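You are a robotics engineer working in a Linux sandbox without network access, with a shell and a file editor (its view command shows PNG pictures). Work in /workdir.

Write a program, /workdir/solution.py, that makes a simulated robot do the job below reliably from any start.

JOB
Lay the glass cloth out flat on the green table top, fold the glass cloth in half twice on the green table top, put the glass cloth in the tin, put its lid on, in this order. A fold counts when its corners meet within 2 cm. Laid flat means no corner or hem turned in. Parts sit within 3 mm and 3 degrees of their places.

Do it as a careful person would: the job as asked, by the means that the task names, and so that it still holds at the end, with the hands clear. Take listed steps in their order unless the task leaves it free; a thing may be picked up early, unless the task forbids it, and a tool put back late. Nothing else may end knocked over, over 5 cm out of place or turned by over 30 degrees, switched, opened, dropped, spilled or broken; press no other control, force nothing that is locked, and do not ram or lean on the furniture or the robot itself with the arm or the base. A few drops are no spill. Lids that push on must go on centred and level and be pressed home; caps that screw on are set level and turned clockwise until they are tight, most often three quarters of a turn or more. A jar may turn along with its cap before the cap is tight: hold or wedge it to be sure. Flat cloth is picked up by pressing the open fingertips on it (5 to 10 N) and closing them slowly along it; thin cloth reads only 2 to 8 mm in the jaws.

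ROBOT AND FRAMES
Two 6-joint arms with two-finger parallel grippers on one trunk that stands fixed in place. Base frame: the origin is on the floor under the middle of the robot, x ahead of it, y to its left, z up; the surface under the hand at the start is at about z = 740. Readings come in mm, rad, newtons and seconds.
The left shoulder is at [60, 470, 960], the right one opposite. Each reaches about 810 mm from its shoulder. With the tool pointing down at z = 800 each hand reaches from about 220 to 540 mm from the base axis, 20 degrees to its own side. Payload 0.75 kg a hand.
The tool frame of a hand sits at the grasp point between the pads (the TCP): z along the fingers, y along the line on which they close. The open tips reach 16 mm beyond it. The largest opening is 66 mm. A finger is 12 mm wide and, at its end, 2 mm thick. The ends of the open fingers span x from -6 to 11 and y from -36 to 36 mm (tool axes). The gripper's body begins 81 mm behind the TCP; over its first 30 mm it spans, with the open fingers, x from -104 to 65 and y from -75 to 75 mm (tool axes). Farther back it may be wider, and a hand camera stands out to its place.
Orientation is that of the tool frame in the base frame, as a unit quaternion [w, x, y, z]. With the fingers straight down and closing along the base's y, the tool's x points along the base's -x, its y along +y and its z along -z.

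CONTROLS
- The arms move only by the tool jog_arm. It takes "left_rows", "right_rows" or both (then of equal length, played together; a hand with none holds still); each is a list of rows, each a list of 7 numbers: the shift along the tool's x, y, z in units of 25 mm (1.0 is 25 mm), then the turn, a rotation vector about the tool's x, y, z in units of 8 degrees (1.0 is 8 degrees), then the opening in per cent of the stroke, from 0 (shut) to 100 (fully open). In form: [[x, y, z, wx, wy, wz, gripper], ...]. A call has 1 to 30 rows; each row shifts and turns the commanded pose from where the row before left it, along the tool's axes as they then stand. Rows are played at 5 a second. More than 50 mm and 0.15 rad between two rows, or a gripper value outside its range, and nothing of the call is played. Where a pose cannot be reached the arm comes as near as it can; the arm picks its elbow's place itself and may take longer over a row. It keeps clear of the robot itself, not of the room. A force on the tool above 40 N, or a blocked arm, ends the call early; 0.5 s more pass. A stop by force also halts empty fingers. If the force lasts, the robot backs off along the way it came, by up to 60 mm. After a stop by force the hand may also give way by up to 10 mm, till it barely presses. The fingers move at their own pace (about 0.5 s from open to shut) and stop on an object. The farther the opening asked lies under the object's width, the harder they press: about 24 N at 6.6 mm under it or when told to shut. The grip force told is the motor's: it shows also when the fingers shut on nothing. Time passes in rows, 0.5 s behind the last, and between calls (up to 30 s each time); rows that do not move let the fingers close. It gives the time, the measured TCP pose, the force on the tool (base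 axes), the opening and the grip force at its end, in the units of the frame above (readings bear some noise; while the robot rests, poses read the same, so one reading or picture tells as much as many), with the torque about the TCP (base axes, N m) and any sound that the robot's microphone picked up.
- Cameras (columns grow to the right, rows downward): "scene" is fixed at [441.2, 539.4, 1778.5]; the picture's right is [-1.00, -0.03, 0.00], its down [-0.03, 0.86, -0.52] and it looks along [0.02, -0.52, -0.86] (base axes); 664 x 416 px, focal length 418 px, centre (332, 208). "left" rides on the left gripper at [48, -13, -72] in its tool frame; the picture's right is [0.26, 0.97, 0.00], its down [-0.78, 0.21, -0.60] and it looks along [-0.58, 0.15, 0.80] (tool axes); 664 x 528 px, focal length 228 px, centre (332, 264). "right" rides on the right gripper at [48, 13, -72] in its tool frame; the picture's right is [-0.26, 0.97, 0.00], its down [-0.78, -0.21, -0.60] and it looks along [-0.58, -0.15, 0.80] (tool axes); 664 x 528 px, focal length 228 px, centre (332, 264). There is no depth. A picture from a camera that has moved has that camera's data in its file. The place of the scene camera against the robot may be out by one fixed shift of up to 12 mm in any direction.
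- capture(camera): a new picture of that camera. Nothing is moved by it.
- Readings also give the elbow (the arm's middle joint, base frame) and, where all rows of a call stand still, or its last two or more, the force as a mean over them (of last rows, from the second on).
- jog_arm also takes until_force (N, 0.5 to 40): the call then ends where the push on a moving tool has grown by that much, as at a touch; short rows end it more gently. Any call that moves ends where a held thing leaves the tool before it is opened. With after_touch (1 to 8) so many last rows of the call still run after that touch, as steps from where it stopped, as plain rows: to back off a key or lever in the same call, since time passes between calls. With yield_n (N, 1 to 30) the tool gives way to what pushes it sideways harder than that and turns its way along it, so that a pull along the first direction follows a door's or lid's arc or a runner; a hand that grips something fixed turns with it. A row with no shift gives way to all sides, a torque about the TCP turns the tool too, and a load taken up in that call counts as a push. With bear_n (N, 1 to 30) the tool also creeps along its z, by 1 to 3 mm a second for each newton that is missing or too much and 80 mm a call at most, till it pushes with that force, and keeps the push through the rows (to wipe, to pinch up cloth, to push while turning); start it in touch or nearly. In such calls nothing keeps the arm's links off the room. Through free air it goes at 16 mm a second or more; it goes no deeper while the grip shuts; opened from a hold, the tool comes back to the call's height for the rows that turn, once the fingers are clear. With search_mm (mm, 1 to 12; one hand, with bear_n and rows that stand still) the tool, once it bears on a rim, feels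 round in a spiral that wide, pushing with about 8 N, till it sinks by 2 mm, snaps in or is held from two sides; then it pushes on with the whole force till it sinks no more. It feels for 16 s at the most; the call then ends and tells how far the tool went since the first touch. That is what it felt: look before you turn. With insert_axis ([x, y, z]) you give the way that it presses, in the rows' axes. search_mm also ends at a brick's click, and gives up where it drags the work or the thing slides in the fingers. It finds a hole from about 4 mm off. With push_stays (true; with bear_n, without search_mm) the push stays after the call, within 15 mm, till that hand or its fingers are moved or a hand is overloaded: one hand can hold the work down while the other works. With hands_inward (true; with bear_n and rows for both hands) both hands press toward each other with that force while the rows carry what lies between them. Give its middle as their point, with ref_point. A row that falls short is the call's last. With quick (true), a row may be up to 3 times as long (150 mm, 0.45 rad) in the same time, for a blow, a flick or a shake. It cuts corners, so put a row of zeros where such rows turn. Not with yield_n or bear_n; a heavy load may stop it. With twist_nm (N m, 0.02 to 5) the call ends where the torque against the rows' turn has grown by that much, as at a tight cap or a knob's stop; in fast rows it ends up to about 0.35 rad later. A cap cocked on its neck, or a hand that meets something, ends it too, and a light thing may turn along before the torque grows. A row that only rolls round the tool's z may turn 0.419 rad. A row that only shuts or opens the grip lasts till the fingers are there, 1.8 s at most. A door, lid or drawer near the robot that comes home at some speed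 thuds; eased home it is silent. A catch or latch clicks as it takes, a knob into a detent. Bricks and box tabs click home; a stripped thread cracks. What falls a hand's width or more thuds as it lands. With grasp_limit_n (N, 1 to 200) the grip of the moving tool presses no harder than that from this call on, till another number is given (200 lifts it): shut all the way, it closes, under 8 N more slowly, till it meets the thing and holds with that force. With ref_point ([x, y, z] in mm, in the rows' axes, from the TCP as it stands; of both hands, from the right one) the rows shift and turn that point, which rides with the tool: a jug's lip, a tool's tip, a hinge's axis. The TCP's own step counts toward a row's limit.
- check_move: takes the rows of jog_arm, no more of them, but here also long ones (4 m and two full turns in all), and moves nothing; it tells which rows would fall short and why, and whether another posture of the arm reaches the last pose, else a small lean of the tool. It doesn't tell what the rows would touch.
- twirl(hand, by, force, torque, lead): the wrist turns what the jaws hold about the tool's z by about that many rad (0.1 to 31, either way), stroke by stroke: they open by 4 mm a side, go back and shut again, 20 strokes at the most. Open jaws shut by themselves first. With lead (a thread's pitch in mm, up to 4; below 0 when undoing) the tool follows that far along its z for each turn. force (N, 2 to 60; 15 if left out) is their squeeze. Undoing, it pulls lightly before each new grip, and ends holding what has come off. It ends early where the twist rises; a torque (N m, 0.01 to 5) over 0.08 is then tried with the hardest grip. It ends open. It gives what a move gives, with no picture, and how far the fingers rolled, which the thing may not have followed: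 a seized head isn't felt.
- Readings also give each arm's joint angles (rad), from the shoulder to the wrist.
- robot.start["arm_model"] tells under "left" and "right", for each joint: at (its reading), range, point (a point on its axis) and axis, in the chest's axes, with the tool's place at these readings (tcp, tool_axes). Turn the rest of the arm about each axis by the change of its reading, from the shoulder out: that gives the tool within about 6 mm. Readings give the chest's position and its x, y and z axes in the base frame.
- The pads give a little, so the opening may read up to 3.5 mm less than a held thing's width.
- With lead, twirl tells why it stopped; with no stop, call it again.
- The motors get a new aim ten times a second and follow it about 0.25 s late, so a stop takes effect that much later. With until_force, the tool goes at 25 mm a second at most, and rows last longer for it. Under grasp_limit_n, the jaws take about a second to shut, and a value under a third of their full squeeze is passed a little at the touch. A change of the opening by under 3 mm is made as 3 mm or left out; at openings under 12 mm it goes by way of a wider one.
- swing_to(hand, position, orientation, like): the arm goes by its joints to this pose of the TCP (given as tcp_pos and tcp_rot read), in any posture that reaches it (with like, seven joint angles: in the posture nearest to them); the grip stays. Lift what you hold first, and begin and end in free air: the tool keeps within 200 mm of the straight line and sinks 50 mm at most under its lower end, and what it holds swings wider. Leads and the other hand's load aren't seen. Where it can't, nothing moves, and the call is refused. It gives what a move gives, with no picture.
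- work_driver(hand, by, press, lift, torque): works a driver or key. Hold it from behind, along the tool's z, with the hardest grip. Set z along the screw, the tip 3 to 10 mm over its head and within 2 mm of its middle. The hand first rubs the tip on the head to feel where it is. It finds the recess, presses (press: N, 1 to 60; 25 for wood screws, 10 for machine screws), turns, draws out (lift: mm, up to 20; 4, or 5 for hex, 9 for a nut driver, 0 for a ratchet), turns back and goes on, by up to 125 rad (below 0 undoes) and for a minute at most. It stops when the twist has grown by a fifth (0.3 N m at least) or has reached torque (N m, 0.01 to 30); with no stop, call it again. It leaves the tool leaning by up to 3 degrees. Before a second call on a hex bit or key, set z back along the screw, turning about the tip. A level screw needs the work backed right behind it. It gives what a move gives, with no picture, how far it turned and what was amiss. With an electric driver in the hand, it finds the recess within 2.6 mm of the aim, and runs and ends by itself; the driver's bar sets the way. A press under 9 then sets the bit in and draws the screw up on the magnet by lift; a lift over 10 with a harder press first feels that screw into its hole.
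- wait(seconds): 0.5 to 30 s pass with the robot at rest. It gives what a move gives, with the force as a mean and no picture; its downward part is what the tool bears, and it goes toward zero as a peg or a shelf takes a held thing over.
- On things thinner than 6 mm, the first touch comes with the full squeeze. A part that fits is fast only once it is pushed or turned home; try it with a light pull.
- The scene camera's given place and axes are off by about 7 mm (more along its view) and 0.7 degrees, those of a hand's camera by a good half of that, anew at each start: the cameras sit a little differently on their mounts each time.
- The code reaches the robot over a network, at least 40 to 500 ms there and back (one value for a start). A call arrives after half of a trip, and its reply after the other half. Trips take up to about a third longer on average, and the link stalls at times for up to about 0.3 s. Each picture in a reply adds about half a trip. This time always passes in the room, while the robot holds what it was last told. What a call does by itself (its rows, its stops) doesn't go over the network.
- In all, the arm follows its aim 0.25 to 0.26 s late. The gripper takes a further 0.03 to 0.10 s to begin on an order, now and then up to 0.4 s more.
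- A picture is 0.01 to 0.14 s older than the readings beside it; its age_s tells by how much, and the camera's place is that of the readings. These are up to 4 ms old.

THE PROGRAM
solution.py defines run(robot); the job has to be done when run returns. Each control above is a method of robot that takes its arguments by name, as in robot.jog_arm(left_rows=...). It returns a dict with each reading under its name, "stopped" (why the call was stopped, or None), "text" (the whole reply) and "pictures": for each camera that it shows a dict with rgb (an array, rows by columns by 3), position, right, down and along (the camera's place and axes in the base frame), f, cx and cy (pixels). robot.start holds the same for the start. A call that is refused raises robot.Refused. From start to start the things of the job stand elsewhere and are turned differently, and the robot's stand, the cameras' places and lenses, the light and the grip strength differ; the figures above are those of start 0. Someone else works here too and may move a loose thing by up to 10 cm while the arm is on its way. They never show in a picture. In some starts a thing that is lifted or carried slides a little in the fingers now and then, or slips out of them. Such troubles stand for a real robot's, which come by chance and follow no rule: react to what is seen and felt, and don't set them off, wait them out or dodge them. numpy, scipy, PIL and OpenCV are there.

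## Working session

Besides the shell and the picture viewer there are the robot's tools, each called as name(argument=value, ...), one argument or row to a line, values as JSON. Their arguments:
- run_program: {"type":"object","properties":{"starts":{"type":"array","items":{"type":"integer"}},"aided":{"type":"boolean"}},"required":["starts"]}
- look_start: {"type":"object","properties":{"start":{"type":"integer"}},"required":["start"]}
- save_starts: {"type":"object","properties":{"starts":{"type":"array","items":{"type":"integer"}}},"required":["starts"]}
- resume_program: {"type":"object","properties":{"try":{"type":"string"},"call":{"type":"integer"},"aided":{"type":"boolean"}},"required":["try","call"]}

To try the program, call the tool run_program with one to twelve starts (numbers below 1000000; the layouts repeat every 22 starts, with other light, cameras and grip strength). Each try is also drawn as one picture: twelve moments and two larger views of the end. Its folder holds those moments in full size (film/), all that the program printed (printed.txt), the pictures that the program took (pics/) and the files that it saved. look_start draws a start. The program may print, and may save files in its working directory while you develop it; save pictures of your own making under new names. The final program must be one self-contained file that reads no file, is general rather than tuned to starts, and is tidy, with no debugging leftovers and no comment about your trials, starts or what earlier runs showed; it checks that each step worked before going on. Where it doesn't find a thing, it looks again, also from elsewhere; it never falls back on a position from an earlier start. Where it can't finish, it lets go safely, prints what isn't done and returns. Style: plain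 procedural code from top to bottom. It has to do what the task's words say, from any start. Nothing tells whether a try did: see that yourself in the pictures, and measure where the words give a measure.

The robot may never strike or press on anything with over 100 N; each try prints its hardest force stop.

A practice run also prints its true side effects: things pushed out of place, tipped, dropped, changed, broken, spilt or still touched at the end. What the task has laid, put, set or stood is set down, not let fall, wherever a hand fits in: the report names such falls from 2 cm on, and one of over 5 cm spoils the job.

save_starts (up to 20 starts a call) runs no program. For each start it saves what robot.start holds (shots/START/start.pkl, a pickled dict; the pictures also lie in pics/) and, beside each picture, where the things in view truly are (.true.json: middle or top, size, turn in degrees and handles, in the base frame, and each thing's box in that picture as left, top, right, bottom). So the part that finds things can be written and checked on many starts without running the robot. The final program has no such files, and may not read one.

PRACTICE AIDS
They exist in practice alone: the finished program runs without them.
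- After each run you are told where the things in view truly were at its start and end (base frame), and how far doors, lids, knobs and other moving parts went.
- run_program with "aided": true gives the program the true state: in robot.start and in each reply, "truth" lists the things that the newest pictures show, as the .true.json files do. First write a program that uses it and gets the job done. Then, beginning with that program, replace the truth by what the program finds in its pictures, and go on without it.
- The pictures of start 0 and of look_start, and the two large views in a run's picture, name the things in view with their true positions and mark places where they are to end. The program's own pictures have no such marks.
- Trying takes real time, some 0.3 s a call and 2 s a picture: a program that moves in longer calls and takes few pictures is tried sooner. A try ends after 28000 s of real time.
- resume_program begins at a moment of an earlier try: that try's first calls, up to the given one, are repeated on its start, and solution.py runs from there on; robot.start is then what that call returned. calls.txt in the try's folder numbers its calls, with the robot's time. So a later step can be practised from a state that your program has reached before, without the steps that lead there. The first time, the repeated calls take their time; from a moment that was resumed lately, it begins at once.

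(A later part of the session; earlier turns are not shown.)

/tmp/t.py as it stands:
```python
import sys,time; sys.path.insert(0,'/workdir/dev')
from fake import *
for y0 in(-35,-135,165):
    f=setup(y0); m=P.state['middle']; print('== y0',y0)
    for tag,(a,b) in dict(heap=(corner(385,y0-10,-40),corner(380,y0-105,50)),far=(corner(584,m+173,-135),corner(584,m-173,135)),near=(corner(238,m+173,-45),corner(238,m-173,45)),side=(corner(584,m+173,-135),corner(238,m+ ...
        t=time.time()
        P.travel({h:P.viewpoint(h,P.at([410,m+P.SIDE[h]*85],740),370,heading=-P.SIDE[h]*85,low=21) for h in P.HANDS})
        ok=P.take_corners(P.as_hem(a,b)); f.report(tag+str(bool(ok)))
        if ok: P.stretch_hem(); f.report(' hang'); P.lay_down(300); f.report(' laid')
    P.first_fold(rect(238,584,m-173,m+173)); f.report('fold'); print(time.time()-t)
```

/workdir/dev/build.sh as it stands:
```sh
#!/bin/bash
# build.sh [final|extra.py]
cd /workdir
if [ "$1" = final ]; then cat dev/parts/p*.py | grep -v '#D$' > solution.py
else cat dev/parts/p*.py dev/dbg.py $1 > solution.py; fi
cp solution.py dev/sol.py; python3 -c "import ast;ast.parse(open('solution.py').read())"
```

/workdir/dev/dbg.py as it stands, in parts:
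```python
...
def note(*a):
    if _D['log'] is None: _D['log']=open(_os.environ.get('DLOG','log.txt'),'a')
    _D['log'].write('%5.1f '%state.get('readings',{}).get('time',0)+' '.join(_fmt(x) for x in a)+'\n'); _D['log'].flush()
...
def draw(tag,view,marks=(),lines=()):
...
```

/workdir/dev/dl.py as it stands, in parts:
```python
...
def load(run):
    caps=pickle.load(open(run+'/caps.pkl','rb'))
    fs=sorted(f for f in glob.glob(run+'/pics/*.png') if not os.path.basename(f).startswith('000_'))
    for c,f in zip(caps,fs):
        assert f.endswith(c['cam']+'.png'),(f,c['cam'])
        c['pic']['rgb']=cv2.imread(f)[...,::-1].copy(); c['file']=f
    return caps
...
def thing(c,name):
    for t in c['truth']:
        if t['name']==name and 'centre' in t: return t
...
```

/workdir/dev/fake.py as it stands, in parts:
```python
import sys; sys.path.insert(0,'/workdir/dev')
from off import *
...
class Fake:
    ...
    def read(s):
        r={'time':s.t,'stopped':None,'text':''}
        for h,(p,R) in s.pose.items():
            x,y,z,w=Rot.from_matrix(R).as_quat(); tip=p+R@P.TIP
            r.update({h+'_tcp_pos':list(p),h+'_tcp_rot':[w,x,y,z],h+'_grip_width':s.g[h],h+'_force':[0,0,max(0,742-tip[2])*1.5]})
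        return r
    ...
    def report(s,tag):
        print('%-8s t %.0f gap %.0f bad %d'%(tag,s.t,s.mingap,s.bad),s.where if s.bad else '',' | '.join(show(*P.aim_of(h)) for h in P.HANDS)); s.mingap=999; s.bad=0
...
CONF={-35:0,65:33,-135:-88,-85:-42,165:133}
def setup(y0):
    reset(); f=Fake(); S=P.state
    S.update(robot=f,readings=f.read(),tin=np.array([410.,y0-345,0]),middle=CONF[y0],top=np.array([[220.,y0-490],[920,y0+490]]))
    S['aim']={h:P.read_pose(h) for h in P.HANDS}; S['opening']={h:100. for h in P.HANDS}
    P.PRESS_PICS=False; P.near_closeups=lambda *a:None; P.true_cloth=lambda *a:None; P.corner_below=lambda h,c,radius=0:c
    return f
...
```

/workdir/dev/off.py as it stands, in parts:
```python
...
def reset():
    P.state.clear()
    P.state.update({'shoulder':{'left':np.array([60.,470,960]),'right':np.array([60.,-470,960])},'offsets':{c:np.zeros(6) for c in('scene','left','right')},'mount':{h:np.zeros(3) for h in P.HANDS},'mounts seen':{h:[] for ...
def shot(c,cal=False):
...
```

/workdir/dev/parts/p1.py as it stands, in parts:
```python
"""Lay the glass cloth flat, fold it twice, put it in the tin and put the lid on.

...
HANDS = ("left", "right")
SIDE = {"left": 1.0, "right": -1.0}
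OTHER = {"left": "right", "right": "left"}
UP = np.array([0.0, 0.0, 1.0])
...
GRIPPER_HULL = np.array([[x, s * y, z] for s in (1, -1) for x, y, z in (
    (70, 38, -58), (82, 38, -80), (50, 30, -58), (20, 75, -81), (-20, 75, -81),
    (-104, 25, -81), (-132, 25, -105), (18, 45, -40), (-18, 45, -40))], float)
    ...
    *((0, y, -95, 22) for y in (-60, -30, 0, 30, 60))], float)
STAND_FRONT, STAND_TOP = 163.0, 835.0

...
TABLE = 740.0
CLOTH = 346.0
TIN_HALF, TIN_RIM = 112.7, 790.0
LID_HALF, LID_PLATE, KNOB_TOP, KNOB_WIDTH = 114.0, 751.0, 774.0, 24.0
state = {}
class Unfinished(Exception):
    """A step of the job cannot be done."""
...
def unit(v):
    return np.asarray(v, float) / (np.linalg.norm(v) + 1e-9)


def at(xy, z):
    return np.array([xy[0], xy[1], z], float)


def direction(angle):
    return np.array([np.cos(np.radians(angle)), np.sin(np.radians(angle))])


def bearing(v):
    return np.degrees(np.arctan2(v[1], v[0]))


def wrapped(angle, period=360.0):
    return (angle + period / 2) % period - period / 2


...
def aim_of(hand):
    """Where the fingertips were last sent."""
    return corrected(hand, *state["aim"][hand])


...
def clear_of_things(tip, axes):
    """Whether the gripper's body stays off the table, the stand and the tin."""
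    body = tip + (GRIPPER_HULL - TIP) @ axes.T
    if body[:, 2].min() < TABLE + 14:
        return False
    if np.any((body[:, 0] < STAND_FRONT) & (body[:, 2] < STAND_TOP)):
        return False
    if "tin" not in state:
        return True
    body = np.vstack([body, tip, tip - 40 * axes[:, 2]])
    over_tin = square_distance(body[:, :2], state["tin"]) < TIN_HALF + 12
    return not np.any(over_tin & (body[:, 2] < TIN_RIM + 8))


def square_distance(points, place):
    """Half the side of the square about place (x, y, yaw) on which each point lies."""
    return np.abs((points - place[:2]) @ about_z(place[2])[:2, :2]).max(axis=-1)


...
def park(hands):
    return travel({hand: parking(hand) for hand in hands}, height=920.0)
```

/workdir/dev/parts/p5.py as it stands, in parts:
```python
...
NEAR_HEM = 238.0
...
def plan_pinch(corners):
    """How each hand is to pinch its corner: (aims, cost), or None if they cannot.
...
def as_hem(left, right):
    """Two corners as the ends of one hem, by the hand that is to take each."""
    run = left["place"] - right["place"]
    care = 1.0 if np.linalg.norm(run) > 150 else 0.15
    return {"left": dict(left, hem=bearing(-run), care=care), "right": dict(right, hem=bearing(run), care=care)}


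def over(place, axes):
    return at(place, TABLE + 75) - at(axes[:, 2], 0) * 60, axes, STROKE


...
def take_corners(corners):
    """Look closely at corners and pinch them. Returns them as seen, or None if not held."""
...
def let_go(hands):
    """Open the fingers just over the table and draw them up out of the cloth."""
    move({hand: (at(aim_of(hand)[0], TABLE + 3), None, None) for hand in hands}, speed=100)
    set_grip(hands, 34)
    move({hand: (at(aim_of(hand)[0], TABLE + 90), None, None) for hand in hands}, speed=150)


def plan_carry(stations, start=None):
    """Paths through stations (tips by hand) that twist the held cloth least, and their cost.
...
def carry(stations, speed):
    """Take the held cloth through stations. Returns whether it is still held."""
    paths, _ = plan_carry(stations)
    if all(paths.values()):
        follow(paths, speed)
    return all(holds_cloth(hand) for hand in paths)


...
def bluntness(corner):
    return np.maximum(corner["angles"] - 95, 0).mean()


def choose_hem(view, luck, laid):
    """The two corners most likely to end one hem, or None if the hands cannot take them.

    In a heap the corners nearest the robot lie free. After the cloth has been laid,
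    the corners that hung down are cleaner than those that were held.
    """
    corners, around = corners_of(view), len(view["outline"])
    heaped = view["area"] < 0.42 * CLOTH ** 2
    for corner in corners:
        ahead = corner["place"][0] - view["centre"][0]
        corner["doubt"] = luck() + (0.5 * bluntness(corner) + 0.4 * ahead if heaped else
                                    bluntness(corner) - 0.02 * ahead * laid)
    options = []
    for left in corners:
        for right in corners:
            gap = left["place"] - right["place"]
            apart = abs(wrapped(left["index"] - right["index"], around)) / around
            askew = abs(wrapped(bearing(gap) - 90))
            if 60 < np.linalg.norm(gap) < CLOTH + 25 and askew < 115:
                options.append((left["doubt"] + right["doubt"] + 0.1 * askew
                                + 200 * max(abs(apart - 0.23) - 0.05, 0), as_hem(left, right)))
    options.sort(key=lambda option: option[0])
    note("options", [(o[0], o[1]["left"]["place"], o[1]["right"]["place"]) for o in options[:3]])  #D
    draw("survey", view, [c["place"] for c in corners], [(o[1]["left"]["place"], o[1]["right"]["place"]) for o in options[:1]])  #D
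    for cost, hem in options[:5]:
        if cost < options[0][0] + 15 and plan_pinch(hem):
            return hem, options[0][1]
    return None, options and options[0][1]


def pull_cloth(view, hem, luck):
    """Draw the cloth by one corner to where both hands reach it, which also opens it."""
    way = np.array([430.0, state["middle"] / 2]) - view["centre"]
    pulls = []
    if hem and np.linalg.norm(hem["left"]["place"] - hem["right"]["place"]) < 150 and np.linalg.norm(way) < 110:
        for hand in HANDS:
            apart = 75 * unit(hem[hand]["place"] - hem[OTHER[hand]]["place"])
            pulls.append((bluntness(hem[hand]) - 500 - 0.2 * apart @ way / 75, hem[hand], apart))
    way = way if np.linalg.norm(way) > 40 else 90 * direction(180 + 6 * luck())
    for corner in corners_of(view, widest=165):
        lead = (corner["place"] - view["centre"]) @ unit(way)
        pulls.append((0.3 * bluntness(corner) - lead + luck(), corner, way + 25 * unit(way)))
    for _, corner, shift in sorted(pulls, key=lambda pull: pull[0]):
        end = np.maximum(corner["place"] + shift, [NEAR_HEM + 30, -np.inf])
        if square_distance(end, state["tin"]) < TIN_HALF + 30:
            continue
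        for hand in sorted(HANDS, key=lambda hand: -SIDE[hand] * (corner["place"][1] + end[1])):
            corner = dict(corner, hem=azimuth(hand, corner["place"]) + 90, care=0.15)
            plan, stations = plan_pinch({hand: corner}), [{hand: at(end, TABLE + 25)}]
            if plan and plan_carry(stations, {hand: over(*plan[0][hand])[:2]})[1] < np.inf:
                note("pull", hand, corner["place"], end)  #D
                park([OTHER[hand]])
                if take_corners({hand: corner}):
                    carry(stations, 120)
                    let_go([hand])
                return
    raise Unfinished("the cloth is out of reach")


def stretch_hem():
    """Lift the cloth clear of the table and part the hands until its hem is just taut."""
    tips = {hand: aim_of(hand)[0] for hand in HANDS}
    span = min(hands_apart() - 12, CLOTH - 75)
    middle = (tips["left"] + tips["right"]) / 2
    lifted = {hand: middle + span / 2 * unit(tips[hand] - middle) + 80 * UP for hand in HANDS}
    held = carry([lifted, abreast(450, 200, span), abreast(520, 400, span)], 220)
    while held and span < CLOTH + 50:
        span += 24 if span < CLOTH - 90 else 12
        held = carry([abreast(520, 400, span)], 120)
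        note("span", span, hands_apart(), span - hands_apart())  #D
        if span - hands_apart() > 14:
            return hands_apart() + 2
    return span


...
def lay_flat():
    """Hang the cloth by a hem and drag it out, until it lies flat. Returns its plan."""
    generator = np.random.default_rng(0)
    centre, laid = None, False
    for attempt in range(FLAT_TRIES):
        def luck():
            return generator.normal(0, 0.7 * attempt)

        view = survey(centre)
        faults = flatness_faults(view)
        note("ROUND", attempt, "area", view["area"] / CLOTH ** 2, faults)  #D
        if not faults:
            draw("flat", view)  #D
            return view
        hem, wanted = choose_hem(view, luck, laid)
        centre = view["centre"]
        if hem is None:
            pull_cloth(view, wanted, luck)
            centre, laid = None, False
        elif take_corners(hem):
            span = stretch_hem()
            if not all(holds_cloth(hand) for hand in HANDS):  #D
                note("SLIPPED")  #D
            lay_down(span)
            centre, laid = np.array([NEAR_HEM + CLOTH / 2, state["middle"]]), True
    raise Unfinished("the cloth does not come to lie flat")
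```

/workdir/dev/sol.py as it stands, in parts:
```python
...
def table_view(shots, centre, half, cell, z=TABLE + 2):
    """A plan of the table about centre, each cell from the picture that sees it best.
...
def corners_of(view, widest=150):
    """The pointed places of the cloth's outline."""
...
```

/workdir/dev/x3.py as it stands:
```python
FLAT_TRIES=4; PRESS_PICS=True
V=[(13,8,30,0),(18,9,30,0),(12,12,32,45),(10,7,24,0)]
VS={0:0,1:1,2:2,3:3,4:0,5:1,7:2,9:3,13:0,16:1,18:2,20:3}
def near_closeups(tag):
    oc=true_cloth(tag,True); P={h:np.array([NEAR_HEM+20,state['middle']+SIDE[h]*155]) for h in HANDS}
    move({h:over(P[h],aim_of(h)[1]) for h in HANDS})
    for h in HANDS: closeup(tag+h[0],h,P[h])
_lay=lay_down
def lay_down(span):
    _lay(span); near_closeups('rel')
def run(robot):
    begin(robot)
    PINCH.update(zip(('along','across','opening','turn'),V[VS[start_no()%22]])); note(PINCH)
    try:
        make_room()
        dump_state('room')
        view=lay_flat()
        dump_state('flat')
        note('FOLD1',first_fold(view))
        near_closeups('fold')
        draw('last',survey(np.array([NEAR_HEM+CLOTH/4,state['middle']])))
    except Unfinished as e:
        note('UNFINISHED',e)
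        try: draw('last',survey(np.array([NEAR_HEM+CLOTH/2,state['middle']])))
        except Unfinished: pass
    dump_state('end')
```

```bash
cd /workdir && python3 - <<'E'
p=open('dev/parts/p1.py').read()
p=p.replace("(70, 38, -58), (82, 38, -80), (50, 30, -58), (20, 75, -81), (-20, 75, -81),","(56, 27, -64), (68, 27, -80), (20, 75, -81), (-20, 75, -81),")
p=p.replace("163.0, 835.0","174.0, 835.0").replace("TABLE + 14:","TABLE + 20:").replace("TIN_RIM + 8))","TIN_RIM + 10))").replace("TIN_HALF + 12","TIN_HALF + 15")
open('dev/parts/p1.py','w').write(p)
p=open('dev/parts/p5.py').read()
p=p.replace('''    care = 1.0 if np.linalg.norm(run) > 150 else 0.15
    return {"left": dict(left, hem=bearing(-run), care=care), "right": dict(right, hem=bearing(run), care=care)}''','''    care = 1.0 if np.linalg.norm(run) > 250 else 0.3
    return {"left": dict(left, hem=bearing(-run), care=care),
            "right": dict(right, hem=bearing(run), care=care)}''')
a=p.index('def choose_hem'); b=p.index('def stretch_hem')
p=p[:a]+'''def likely_hems(view, luck, laid):
    """The pairs of corners that most likely end one hem, the best first.

    In a heap the corners nearest the robot lie free. After the cloth has been laid,
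    the corners that hung down are cleaner than those that were held.
    """
    corners, around = corners_of(view), len(view["outline"])
    heaped = view["area"] < 0.45 * CLOTH ** 2
    for corner in corners:
        ahead = corner["place"][0] - view["centre"][0]
        corner["doubt"] = luck() + (0.5 * bluntness(corner) + 0.4 * ahead if heaped else
                                    bluntness(corner) - 0.02 * ahead * laid)
    options = []
    for left in corners:
        for right in corners:
            gap = left["place"] - right["place"]
            apart = abs(wrapped(left["index"] - right["index"], around)) / around
            askew = abs(wrapped(bearing(gap) - 90))
            if 60 < np.linalg.norm(gap) < CLOTH + 25 and askew < 115:
                options.append((left["doubt"] + right["doubt"] + 0.1 * askew
                                + 200 * max(abs(apart - 0.23) - 0.05, 0), as_hem(left, right)))
    options.sort(key=lambda option: option[0])
    note("options", [(o[0], o[1]["left"]["place"], o[1]["right"]["place"]) for o in options[:3]])  #D
    draw("survey", view, [c["place"] for c in corners], [(o[1]["left"]["place"], o[1]["right"]["place"]) for o in options[:1]])  #D
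    return [hem for cost, hem in options[:4] if cost < options[0][0] + 18]


def length_of(hem):
    return np.linalg.norm(hem["left"]["place"] - hem["right"]["place"])


def pull_corner(pulls):
    """Do the cheapest of the pulls (cost, corner, where to) that a hand can."""
    for _, corner, end in sorted(pulls, key=lambda pull: pull[0]):
        if (end[0] < NEAR_HEM + 25 or square_distance(end, state["tin"]) < TIN_HALF + 35
                or square_distance(end, state["lid"]) < LID_HALF + 25):
            continue
        for hand in sorted(HANDS, key=lambda hand: -SIDE[hand] * (corner["place"][1] + end[1])):
            corner = dict(corner, hem=corner["inward"] + 45, care=0.3)
            plan, stations = plan_pinch({hand: corner}), [{hand: at(end, TABLE + 20)}]
            if plan and plan_carry(stations, {hand: over(*plan[0][hand])[:2]})[1] < np.inf:
                note("pull", hand, corner["place"], end)  #D
                if take_corners({hand: corner}):
                    carry([{hand: aim_of(hand)[0] + 35 * UP}] + stations, 120)
                    let_go([hand])
                return
    raise Unfinished("the cloth is out of reach")


def part_corners(view, hem):
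    """Draw one end of a hem away from the other, so that there is room for both hands."""
    pulls = []
    for hand, corner in hem.items():
        for angle in range(0, 360, 20):
            for length in (80, 115):
                end = corner["place"] + length * direction(angle)
                gain = (np.linalg.norm(end - hem[OTHER[hand]]["place"])
                        + 0.3 * np.linalg.norm(end - view["centre"]))
                pulls.append((bluntness(corner) - gain + 0.15 * abs(end[1]), corner, end))
    pull_corner(pulls)


def fetch_cloth(view, luck):
    """Draw the cloth by one corner toward where both hands reach it."""
    way = np.array([410.0, state["middle"] / 2]) - view["centre"]
    way = way if np.linalg.norm(way) > 40 else 90 * direction(180 + 10 * luck())
    pull_corner([(0.3 * bluntness(corner) - (corner["place"] - view["centre"]) @ unit(way) + luck(),
                  corner, np.maximum(corner["place"] + way + 25 * unit(way), [NEAR_HEM + 30, -np.inf]))
                 for corner in corners_of(view, widest=165)])


'''+p[b:]
a=p.index('        hem, wanted = choose_hem'); b=p.index('            span = stretch_hem()')
p=p[:a]+'''        hems, centre = likely_hems(view, luck, laid), view["centre"]
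        hem = next((hem for hem in hems if plan_pinch(hem)), None)
        if hems and length_of(hems[0]) < 150 and abs(centre[1] - state["middle"] / 2) < 170:
            part_corners(view, hems[0])
        elif hem is None:
            fetch_cloth(view, luck)
            centre, laid = None, False
        elif take_corners(hem):
'''+p[b:]
open('dev/parts/p5.py','w').write(p)
p=open('dev/fake.py').read()
p=p.replace("middle=CONF[y0],","middle=CONF[y0],lid=np.array([450,min(y0+358,CONF[y0]+357),0.]),")
open('dev/fake.py','w').write(p)
E
sed -i 's/FLAT_TRIES=4/FLAT_TRIES=5/' dev/x3.py; dev/build.sh dev/x3.py; cat > /tmp/t3.py <<'E'
import sys,time; sys.path.insert(0,'/workdir/dev')
from fake import *
import pickle
for s in (0,1,2,3,4,5,7,9,13,16,18,20):
    caps=dl.load('/workdir/runs/008_start%d'%s)
    k=next(i for i in range(len(caps)-2) if [c['cam'] for c in caps[i:i+3]]==['left','right','scene'] and caps[i]['cal'].get('top') is not None)
    reset(); shots=[shot(c,True) for c in caps[k:k+3]]
    st=pickle.load(open('/workdir/runs/008_start%d/state_room.pkl'%s,'rb'))
    cl=dl.thing(caps[k+2],'glass cloth')
    view=P.table_view(shots,np.array(cl['centre'][:2]),330,1.5)
    f=setup(-35); P.state.update({k:st[k] for k in('tin','lid','top','middle')})
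    hems=P.likely_hems(view,lambda:0,False); t=time.time()
    P.part_corners(view,hems[0]); f.report('%d %.0f'%(s,P.length_of(hems[0]))); print('    ',view['centre'],[c['place'].round() for c in hems[0].values()],round(time.time()-t,1))
E
python3 /tmp/t3.py; python3 /tmp/t.py | head -14
```

```text
0 137    t 16 gap 120 bad 0  (150 200 930) h-70 t-0 | (373 -16 830) h107 t-0
     [ 485.7 -170.1] [array([ 393., -129.]), array([ 402., -265.])] 0.3
1 115    t 16 gap 127 bad 0  (150 200 930) h-70 t-0 | (415 -196 830) h23 t-0
     [470.8   6.6] [array([368.,  28.]), array([395., -83.])] 0.3
2 102    t 17 gap 112 bad 0  (150 200 930) h-70 t-0 | (307 -128 830) h-5 t-0
     [499.6  20.3] [array([379.,  72.]), array([364., -29.])] 0.3
3 146    t 16 gap 77 bad 0  (315 70 830) h-88 t-0 | (150 -200 930) h70 t-0
     [463.1 -71.2] [array([372., -29.]), array([ 386., -175.])] 0.2
4 105    t 16 gap 95 bad 0  (362 118 830) h-71 t-0 | (150 -200 930) h70 t-0
     [495.7 -46.8] [array([382.,   4.]), array([ 378., -100.])] 0.3
5 143    t 17 gap 121 bad 0  (150 200 930) h-70 t-0 | (455 -127 830) h40 t-0
     [575.4  72.7] [array([467., 129.]), array([475., -14.])] 0.2
7 128    t 17 gap 118 bad 0  (150 200 930) h-70 t-0 | (353 -124 830) h7 t-0
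     [538.5  49.7] [array([427., 103.]), array([410., -24.])] 0.3
9 128    t 16 gap 67 bad 0  (150 200 930) h-70 t-0 | (305 -31 830) h111 t-0
     [ 471.9 -150. ] [array([ 362., -131.]), array([ 398., -253.])] 0.3
13 140   t 16 gap 64 bad 0  (267 65 830) h-72 t-0 | (150 -200 930) h70 t-0
     [410.2 -72.6] [array([324., -35.]), array([ 346., -173.])] 0.3
16 133   t 18 gap 89 bad 4 ('left', array([570.8, -24.4, 743. ]), np.False_) (571 -24 830) h-69 t44 | (150 -200 930) h70 t-0
     [531.2 168. ] [array([421., 167.]), array([483.,  49.])] 0.2
18 134   t 16 gap 132 bad 0  (150 200 930) h-70 t-0 | (447 -7 830) h58 t8
     [ 488.9 -182.8] [array([ 427., -120.]), array([ 391., -249.])] 0.3
20 121   t 16 gap 85 bad 0  (370 127 830) h-93 t-0 | (150 -200 930) h70 t-0
     [483.1 -45.8] [array([390.,  14.]), array([ 370., -106.])] 0.3
== y0 -35
heapTrue t 15 gap 21 bad 0  (394 -57 752) h-35 t40 | (387 -126 752) h-15 t-20
 hang    t 36 gap 4 bad 0  (520 203 1140) h-39 t28 | (520 -203 1140) h51 t28
 laid    t 46 gap 86 bad 0  (246 150 830) h-39 t-0 | (246 -150 830) h51 t-0
farTrue  t 60 gap 86 bad 0  (576 160 752) h-0 t12 | (576 -160 752) h-0 t12
 hang    t 73 gap 107 bad 0  (520 202 1140) h0 t28 | (520 -202 1140) h0 t28
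 laid    t 83 gap 136 bad 0  (246 150 830) h0 t-0 | (246 -150 830) h0 t-0
nearTrue t 97 gap 136 bad 0  (246 160 752) h-0 t-0 | (246 -160 752) h-0 t-0
 hang    t 111 gap 107 bad 0  (520 202 1140) h-0 t28 | (520 -202 1140) h-0 t28
 laid    t 121 gap 136 bad 0  (246 150 830) h-0 t-0 | (246 -150 830) h-0 t-0
sideTrue t 135 gap 109 bad 0  (571 165 752) h-90 t12 | (251 165 752) h90 t28
 hang    t 150 gap 49 bad 0  (520 202 1140) h0 t28 | (520 -202 1140) h90 t44
 laid    t 161 gap 118 bad 0  (246 150 830) h0 t-0 | (246 -150 830) h50 t-0
fold     t 181 gap 118 bad 0  (246 155 830) h-0 t-0 | (246 -155 830) h-0 t-0
```

```bash
cd /workdir && python3 - <<'E'
p=open('dev/parts/p5.py').read()
p=p.replace('''                pulls.append((bluntness(corner) - gain + 0.15 * abs(end[1]), corner, end))''','''                remote = np.linalg.norm(end - [330.0, state["middle"] / 2])
                pulls.append((bluntness(corner) - gain + 0.3 * remote, corner, end))''')
p=p.replace('''                if take_corners({hand: corner}):
''','''                park([OTHER[hand]])
                if take_corners({hand: corner}):
''')
open('dev/parts/p5.py','w').write(p)
E
dev/build.sh dev/x3.py; python3 /tmp/t3.py | grep -v '^  '
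```

```text
0 137    t 17 gap 92 bad 0  (150 200 930) h-70 t-0 | (335 -29 830) h107 t-0
1 115    t 18 gap 106 bad 0  (311 128 830) h-56 t-0 | (150 -200 930) h70 t-0
2 102    t 18 gap 112 bad 0  (150 200 930) h-70 t-0 | (307 -128 830) h-5 t-0
3 146    t 18 gap 77 bad 0  (315 70 830) h-88 t-0 | (150 -200 930) h70 t-0
4 105    t 18 gap 95 bad 0  (325 104 830) h-71 t-0 | (150 -200 930) h70 t-0
5 143    t 18 gap 121 bad 0  (150 200 930) h-70 t-0 | (418 -113 830) h40 t-0
7 128    t 18 gap 118 bad 0  (150 200 930) h-70 t-0 | (353 -124 830) h7 t-0
9 128    t 17 gap 67 bad 0  (150 200 930) h-70 t-0 | (305 -31 830) h111 t-0
13 140   t 18 gap 64 bad 0  (304 79 830) h-72 t-0 | (150 -200 930) h70 t-0
16 133   t 18 gap 81 bad 4 ('left', array([394.6, -24.4, 743. ]), np.True_) (395 -24 830) h-159 t-16 | (150 -200 930) h70 t-0
18 134   t 18 gap 132 bad 0  (150 200 930) h-70 t-0 | (370 -21 830) h58 t-0
20 121   t 18 gap 85 bad 0  (370 127 830) h-93 t-0 | (150 -200 930) h70 t-0
```

run_program(
  starts=[0,1,2,3,4,5,7,9,13,16,18,20],
  aided=true,
)

```text
start 0: the program ran to its end; ended at 129 s after 108 calls; force stops 0; side effects: none; picture: runs/012_start0/film.png
truly, at the start (base frame, mm): glass cloth middle [490.0, -174.0, 761.0], its own corners [[417.0, -138.0, 741.0], [398.0, -264.0, 741.0], [547.0, -149.0, 771.0], [539.0, -61.0, 741.0]], 24% lying open; green table top top [570.0, -135.0, 740.0], turned 90.0 degrees; tin top [410.0, -480.0, 744.0], turned -90.0 degrees; tin lid middle [502.0, 192.0, 757.0], turned 142.0 degrees; tin middle [410.0, -480.0, 765.0], turned -90.0 degrees
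truly, at the end (base frame, mm): glass cloth middle [392.0, -76.0, 741.0], its own corners [[204.0, 74.0, 736.0], [248.0, -250.0, 751.0], [586.0, -229.0, 748.0], [545.0, 119.0, 741.0]], 97% lying open; green table top top [570.0, -135.0, 740.0], turned 90.0 degrees; tin top [410.0, -480.0, 744.0], turned -90.0 degrees; tin lid middle [444.0, 229.0, 757.0], turned 179.0 degrees; tin middle [410.0, -480.0, 765.0], turned -90.0 degrees; blue sample tube middle [459.0, 429.0, 785.0], turned -90.0 degrees; tube sleeve middle [411.0, 429.0, 775.0], turned -90.0 degrees; tube sleeve middle [363.0, 429.0, 775.0], turned -90.0 degrees; yellow sample tube middle [507.0, 429.0, 785.0], turned -90.0 degrees

start 1: the program ran to its end; ended at 188 s after 151 calls; force stops 0; side effects: none; picture: runs/012_start1/film.png
truly, at the start (base frame, mm): glass cloth middle [470.0, -3.0, 761.0], its own corners [[381.0, 41.0, 741.0], [388.0, -84.0, 741.0], [502.0, -14.0, 804.0], [493.0, 113.0, 742.0]], 22% lying open; green table top top [570.0, -35.0, 740.0], turned 90.0 degrees; tin top [410.0, -380.0, 744.0], turned -90.0 degrees; tin lid middle [396.0, 251.0, 757.0], turned 18.0 degrees; tin middle [410.0, -380.0, 765.0], turned -90.0 degrees
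truly, at the end (base frame, mm): glass cloth middle [439.0, -182.0, 750.0], its own corners [[420.0, -106.0, 742.0], [532.0, -242.0, 741.0], [222.0, -193.0, 762.0], [539.0, -268.0, 741.0]], 31% lying open; green table top top [570.0, -35.0, 740.0], turned 90.0 degrees; tin top [410.0, -380.0, 744.0], turned -90.0 degrees; tin lid middle [453.0, 332.0, 757.0], turned 0.0 degrees; tin middle [410.0, -380.0, 765.0], turned -90.0 degrees

start 2: the program ran to its end; ended at 237 s after 158 calls; force stops 0; side effects: none; picture: runs/012_start2/film.png
truly, at the start (base frame, mm): glass cloth middle [484.0, 13.0, 756.0], its own corners [[417.0, 82.0, 752.0], [364.0, -34.0, 741.0], [557.0, -22.0, 741.0], [584.0, 106.0, 742.0]], 30% lying open; green table top top [570.0, -35.0, 740.0], turned 90.0 degrees; tin top [410.0, -380.0, 744.0], turned -90.0 degrees; tin lid middle [443.0, 275.0, 757.0], turned 82.0 degrees; tin middle [410.0, -380.0, 765.0], turned -90.0 degrees
truly, at the end (base frame, mm): glass cloth middle [442.0, 124.0, 751.0], its own corners [[518.0, 68.0, 759.0], [492.0, 125.0, 741.0], [525.0, 128.0, 764.0], [256.0, 137.0, 744.0]], 33% lying open; green table top top [570.0, -35.0, 740.0], turned 90.0 degrees; tin top [410.0, -380.0, 744.0], turned -90.0 degrees; tin lid middle [452.0, 333.0, 757.0], turned 90.0 degrees; blue sample tube middle [459.0, 529.0, 785.0], turned -90.0 degrees; tube sleeve middle [411.0, 529.0, 775.0], turned -90.0 degrees; yellow sample tube middle [507.0, 529.0, 785.0], turned -90.0 degrees; tube sleeve middle [363.0, 529.0, 775.0], turned -90.0 degrees; red sample tube middle [459.0, 575.0, 785.0], turned -90.0 degrees; tube sleeve middle [411.0, 575.0, 775.0], turned -90.0 degrees; red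 sample tube middle [507.0, 575.0, 785.0], turned -90.0 degrees; tube sleeve middle [363.0, 575.0, 775.0], turned -90.0 degrees; centrifuge tube rack middle [435.0, 575.0, 755.0], turned -90.0 degrees; yellow sample tube middle [459.0, 621.0, 785.0], turned -90.0 degrees; tube sleeve middle [411.0, 621.0, 775.0], turned -90.0 degrees; blue sample tube middle [507.0, 621.0, 785.0], turned -90.0 degrees

start 3: the program ran to its end; ended at 166 s after 136 calls; force stops 0; side effects: none; picture: runs/012_start3/film.png
truly, at the start (base frame, mm): glass cloth middle [469.0, -72.0, 761.0], its own corners [[389.0, -28.0, 741.0], [388.0, -174.0, 741.0], [515.0, -68.0, 741.0], [428.0, 49.0, 741.0]], 25% lying open; green table top top [570.0, -35.0, 740.0], turned 90.0 degrees; tin top [410.0, -380.0, 744.0], turned -90.0 degrees; tin lid middle [428.0, 221.0, 757.0], turned 176.0 degrees; tin middle [410.0, -380.0, 765.0], turned -90.0 degrees
truly, at the end (base frame, mm): glass cloth middle [399.0, 24.0, 742.0], its own corners [[238.0, 171.0, 748.0], [247.0, -160.0, 749.0], [592.0, -130.0, 747.0], [547.0, 215.0, 741.0]], 94% lying open; green table top top [570.0, -35.0, 740.0], turned 90.0 degrees; tin top [410.0, -380.0, 744.0], turned -90.0 degrees; tin lid middle [450.0, 325.0, 757.0], turned 180.0 degrees; tin middle [410.0, -380.0, 765.0], turned -90.0 degrees; blue sample tube middle [459.0, 529.0, 785.0], turned -90.0 degrees; tube sleeve middle [411.0, 529.0, 775.0], turned -90.0 degrees; tube sleeve middle [363.0, 529.0, 775.0], turned -90.0 degrees; yellow sample tube middle [507.0, 529.0, 785.0], turned -90.0 degrees

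start 4: the program ran to its end; ended at 317 s after 187 calls; force stops 0; side effects: none; picture: runs/012_start4/film.png
truly, at the start (base frame, mm): glass cloth middle [493.0, -51.0, 758.0], its own corners [[419.0, 7.0, 741.0], [373.0, -97.0, 741.0], [569.0, -58.0, 741.0], [543.0, 69.0, 741.0]], 28% lying open; green table top top [570.0, -35.0, 740.0], turned 90.0 degrees; tin top [410.0, -380.0, 744.0], turned -90.0 degrees; tin lid middle [438.0, 262.0, 757.0], turned -104.0 degrees; tin middle [410.0, -380.0, 765.0], turned -90.0 degrees
truly, at the end (base frame, mm): glass cloth middle [371.0, 3.0, 743.0], its own corners [[496.0, 180.0, 741.0], [482.0, -171.0, 742.0], [258.0, -169.0, 746.0], [244.0, 173.0, 753.0]], 76% lying open; green table top top [570.0, -35.0, 740.0], turned 90.0 degrees; tin top [410.0, -380.0, 744.0], turned -90.0 degrees; tin lid middle [450.0, 346.0, 757.0], turned -91.0 degrees; tin middle [410.0, -380.0, 765.0], turned -90.0 degrees; blue sample tube middle [459.0, 529.0, 785.0], turned -90.0 degrees; tube sleeve middle [411.0, 529.0, 775.0], turned -90.0 degrees; tube sleeve middle [363.0, 529.0, 775.0], turned -90.0 degrees; yellow sample tube middle [507.0, 529.0, 785.0], turned -90.0 degrees

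start 5: the program ran to its end; ended at 253 s after 198 calls; force stops 0; side effects: none; picture: runs/012_start5/film.png
truly, at the start (base frame, mm): glass cloth middle [574.0, 64.0, 758.0], its own corners [[491.0, 125.0, 741.0], [473.0, -9.0, 741.0], [636.0, 42.0, 741.0], [656.0, 188.0, 741.0]], 27% lying open; green table top top [570.0, 65.0, 740.0], turned 90.0 degrees; tin top [410.0, -280.0, 744.0], turned -90.0 degrees; tin lid middle [559.0, 361.0, 757.0], turned 133.0 degrees; tin middle [410.0, -280.0, 765.0], turned -90.0 degrees
truly, at the end (base frame, mm): glass cloth middle [427.0, 153.0, 750.0], its own corners [[528.0, 149.0, 746.0], [247.0, 206.0, 745.0], [545.0, 218.0, 741.0], [420.0, 64.0, 748.0]], 33% lying open; green table top top [570.0, 65.0, 740.0], turned 90.0 degrees; tin top [410.0, -280.0, 744.0], turned -90.0 degrees; tin lid middle [380.0, 440.0, 757.0], turned 91.0 degrees; tin middle [410.0, -280.0, 765.0], turned -90.0 degrees; blue sample tube middle [459.0, 629.0, 785.0], turned -90.0 degrees; tube sleeve middle [411.0, 629.0, 775.0], turned -90.0 degrees; tube sleeve middle [363.0, 629.0, 775.0], turned -90.0 degrees; yellow sample tube middle [507.0, 629.0, 785.0], turned -90.0 degrees; red sample tube middle [459.0, 675.0, 785.0], turned -90.0 degrees; tube sleeve middle [411.0, 675.0, 775.0], turned -90.0 degrees; tube sleeve middle [363.0, 675.0, 775.0], turned -90.0 degrees; red sample tube middle [507.0, 675.0, 785.0], turned -90.0 degrees; centrifuge tube rack middle [435.0, 675.0, 755.0], turned -90.0 degrees

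start 7: the program ran to its end; ended at 296 s after 182 calls; force stops 0; side effects: none; picture: runs/012_start7/film.png
truly, at the start (base frame, mm): glass cloth middle [530.0, 42.0, 759.0], its own corners [[440.0, 112.0, 741.0], [407.0, -23.0, 741.0], [622.0, 29.0, 759.0], [642.0, 150.0, 741.0]], 26% lying open; green table top top [570.0, 65.0, 740.0], turned 90.0 degrees; tin top [410.0, -280.0, 744.0], turned -90.0 degrees; tin lid middle [597.0, 414.0, 757.0], turned -2.0 degrees; tin middle [410.0, -280.0, 765.0], turned -90.0 degrees
truly, at the end (base frame, mm): glass cloth middle [381.0, 28.0, 743.0], its own corners [[519.0, -166.0, 762.0], [305.0, -43.0, 742.0], [240.0, 216.0, 754.0], [554.0, 160.0, 760.0]], 84% lying open; green table top top [570.0, 65.0, 740.0], turned 90.0 degrees; tin top [410.0, -280.0, 744.0], turned -90.0 degrees; tin lid middle [597.0, 414.0, 757.0], turned -2.0 degrees; tin middle [410.0, -280.0, 765.0], turned -90.0 degrees

start 9: the program ran to its end; ended at 295 s after 183 calls; force stops 0; side effects: none; picture: runs/012_start9/film.png
truly, at the start (base frame, mm): glass cloth middle [476.0, -150.0, 759.0], its own corners [[386.0, -132.0, 741.0], [399.0, -252.0, 741.0], [546.0, -132.0, 741.0], [444.0, -41.0, 741.0]], 24% lying open; green table top top [570.0, -135.0, 740.0], turned 90.0 degrees; tin top [410.0, -480.0, 744.0], turned -90.0 degrees; tin lid middle [408.0, 161.0, 757.0], turned -57.0 degrees; tin middle [410.0, -480.0, 765.0], turned -90.0 degrees
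truly, at the end (base frame, mm): glass cloth middle [388.0, -85.0, 742.0], its own corners [[557.0, -264.0, 742.0], [209.0, -251.0, 741.0], [217.0, 88.0, 757.0], [550.0, 74.0, 741.0]], 96% lying open; green table top top [570.0, -135.0, 740.0], turned 90.0 degrees; tin top [410.0, -480.0, 744.0], turned -90.0 degrees; tin lid middle [448.0, 232.0, 757.0], turned -90.0 degrees; tin middle [410.0, -480.0, 765.0], turned -90.0 degrees; blue sample tube middle [459.0, 429.0, 785.0], turned -90.0 degrees; tube sleeve middle [411.0, 429.0, 775.0], turned -90.0 degrees; tube sleeve middle [363.0, 429.0, 775.0], turned -90.0 degrees; yellow sample tube middle [507.0, 429.0, 785.0], turned -90.0 degrees

start 13: the program ran to its end; ended at 119 s after 103 calls; force stops 1, the hardest at 40 N; side effects: none; picture: runs/012_start13/film.png
truly, at the start (base frame, mm): glass cloth middle [418.0, -74.0, 767.0], its own corners [[351.0, -31.0, 741.0], [344.0, -169.0, 741.0], [473.0, -56.0, 813.0], [391.0, 36.0, 741.0]], 21% lying open; green table top top [570.0, -85.0, 740.0], turned 90.0 degrees; tin top [410.0, -430.0, 744.0], turned -90.0 degrees; tin lid middle [461.0, 222.0, 757.0], turned 17.0 degrees; tin middle [410.0, -430.0, 765.0], turned -90.0 degrees
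truly, at the end (base frame, mm): glass cloth middle [437.0, 42.0, 750.0], its own corners [[213.0, 47.0, 747.0], [486.0, 106.0, 741.0], [495.0, -35.0, 741.0], [501.0, 136.0, 742.0]], 30% lying open; green table top top [570.0, -85.0, 740.0], turned 90.0 degrees; tin top [410.0, -430.0, 744.0], turned -90.0 degrees; tin lid middle [447.0, 276.0, 757.0], turned -1.0 degrees; blue sample tube middle [459.0, 479.0, 785.0], turned -90.0 degrees; tube sleeve middle [411.0, 479.0, 775.0], turned -90.0 degrees; tube sleeve middle [363.0, 479.0, 775.0], turned -90.0 degrees; yellow sample tube middle [507.0, 479.0, 785.0], turned -90.0 degrees; red sample tube middle [459.0, 525.0, 785.0], turned -90.0 degrees; tube sleeve middle [411.0, 525.0, 775.0], turned -90.0 degrees; tube sleeve middle [363.0, 525.0, 775.0], turned -90.0 degrees; red sample tube middle [507.0, 525.0, 785.0], turned -90.0 degrees; tin middle [410.0, -430.0, 765.0], turned -90.0 degrees; centrifuge tube rack middle [435.0, 525.0, 755.0], turned -90.0 degrees; yellow sample tube middle [459.0, 571.0, 785.0], turned -90.0 degrees; tube sleeve middle [411.0, 571.0, 775.0], turned -90.0 degrees

start 16: the program ran to its end; ended at 212 s after 129 calls; force stops 0; side effects: none; picture: runs/012_start16/film.png
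truly, at the start (base frame, mm): glass cloth middle [533.0, 161.0, 759.0], its own corners [[448.0, 174.0, 742.0], [485.0, 44.0, 741.0], [581.0, 172.0, 741.0], [506.0, 286.0, 741.0]], 25% lying open; green table top top [570.0, 165.0, 740.0], turned 90.0 degrees; tin top [410.0, -180.0, 744.0], turned -90.0 degrees; tin lid middle [415.0, 484.0, 757.0], turned 57.0 degrees; tin middle [410.0, -180.0, 765.0], turned -90.0 degrees
truly, at the end (base frame, mm): glass cloth middle [396.0, 174.0, 743.0], its own corners [[225.0, 261.0, 776.0], [254.0, -9.0, 753.0], [595.0, 43.0, 747.0], [542.0, 239.0, 767.0]], 79% lying open; green table top top [570.0, 165.0, 740.0], turned 90.0 degrees; tin top [410.0, -180.0, 744.0], turned -90.0 degrees; tin lid middle [443.0, 502.0, 757.0], turned 91.0 degrees; tin middle [410.0, -180.0, 765.0], turned -90.0 degrees

start 18: the program ran to its end; ended at 287 s after 226 calls; force stops 0; side effects: none; picture: runs/012_start18/film.png
truly, at the start (base frame, mm): glass cloth middle [486.0, -184.0, 763.0], its own corners [[440.0, -131.0, 741.0], [388.0, -242.0, 741.0], [537.0, -203.0, 795.0], [559.0, -79.0, 741.0]], 20% lying open; green table top top [570.0, -135.0, 740.0], turned 90.0 degrees; tin top [410.0, -480.0, 744.0], turned -90.0 degrees; tin lid middle [549.0, 180.0, 757.0], turned 21.0 degrees; tin middle [410.0, -480.0, 765.0], turned -90.0 degrees; tube sleeve middle [363.0, 429.0, 775.0], turned -90.0 degrees; tube sleeve middle [411.0, 429.0, 775.0], turned -90.0 degrees
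truly, at the end (base frame, mm): glass cloth middle [370.0, -85.0, 744.0], its own corners [[530.0, 99.0, 741.0], [535.0, -253.0, 745.0], [239.0, -263.0, 741.0], [274.0, 42.0, 750.0]], 82% lying open; green table top top [570.0, -135.0, 740.0], turned 90.0 degrees; tin top [410.0, -480.0, 744.0], turned -90.0 degrees; tin lid middle [449.0, 227.0, 757.0], turned 1.0 degrees; tin middle [410.0, -480.0, 765.0], turned -90.0 degrees; blue sample tube middle [459.0, 429.0, 785.0], turned -90.0 degrees; tube sleeve middle [411.0, 429.0, 775.0], turned -90.0 degrees; tube sleeve middle [363.0, 429.0, 775.0], turned -90.0 degrees; yellow sample tube middle [507.0, 429.0, 785.0], turned -90.0 degrees

start 20: the program ran to its end; ended at 96 s after 66 calls; force stops 0; side effects: none; picture: runs/012_start20/film.png
truly, at the start (base frame, mm): glass cloth middle [479.0, -55.0, 761.0], its own corners [[398.0, 12.0, 741.0], [363.0, -104.0, 741.0], [519.0, -50.0, 801.0], [559.0, 58.0, 741.0]], 23% lying open; green table top top [570.0, -35.0, 740.0], turned 90.0 degrees; tin top [410.0, -380.0, 744.0], turned -90.0 degrees; tin lid middle [552.0, 276.0, 757.0], turned -179.0 degrees; tube sleeve middle [363.0, 621.0, 775.0], turned -90.0 degrees; tube sleeve middle [411.0, 621.0, 775.0], turned -90.0 degrees; yellow sample tube middle [459.0, 621.0, 785.0], turned -90.0 degrees; tube sleeve middle [363.0, 575.0, 775.0], turned -90.0 degrees; tube sleeve middle [411.0, 575.0, 775.0], turned -90.0 degrees; red sample tube middle [459.0, 575.0, 785.0], turned -90.0 degrees; bench centrifuge middle [445.0, 775.0, 796.0], turned -90.0 degrees; tin middle [410.0, -380.0, 765.0], turned -90.0 degrees; blue sample tube middle [507.0, 621.0, 785.0], turned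 -90.0 degrees; tube sleeve middle [363.0, 529.0, 775.0], turned -90.0 degrees; tube sleeve middle [411.0, 529.0, 775.0], turned -90.0 degrees; blue sample tube middle [459.0, 529.0, 785.0], turned -90.0 degrees
truly, at the end (base frame, mm): glass cloth middle [479.0, -55.0, 761.0], its own corners [[398.0, 12.0, 741.0], [363.0, -104.0, 741.0], [519.0, -50.0, 801.0], [559.0, 58.0, 741.0]], 23% lying open; green table top top [570.0, -35.0, 740.0], turned 90.0 degrees; tin top [410.0, -380.0, 744.0], turned -90.0 degrees; tin lid middle [447.0, 331.0, 757.0], turned -180.0 degrees; tin middle [410.0, -380.0, 765.0], turned -90.0 degrees
```

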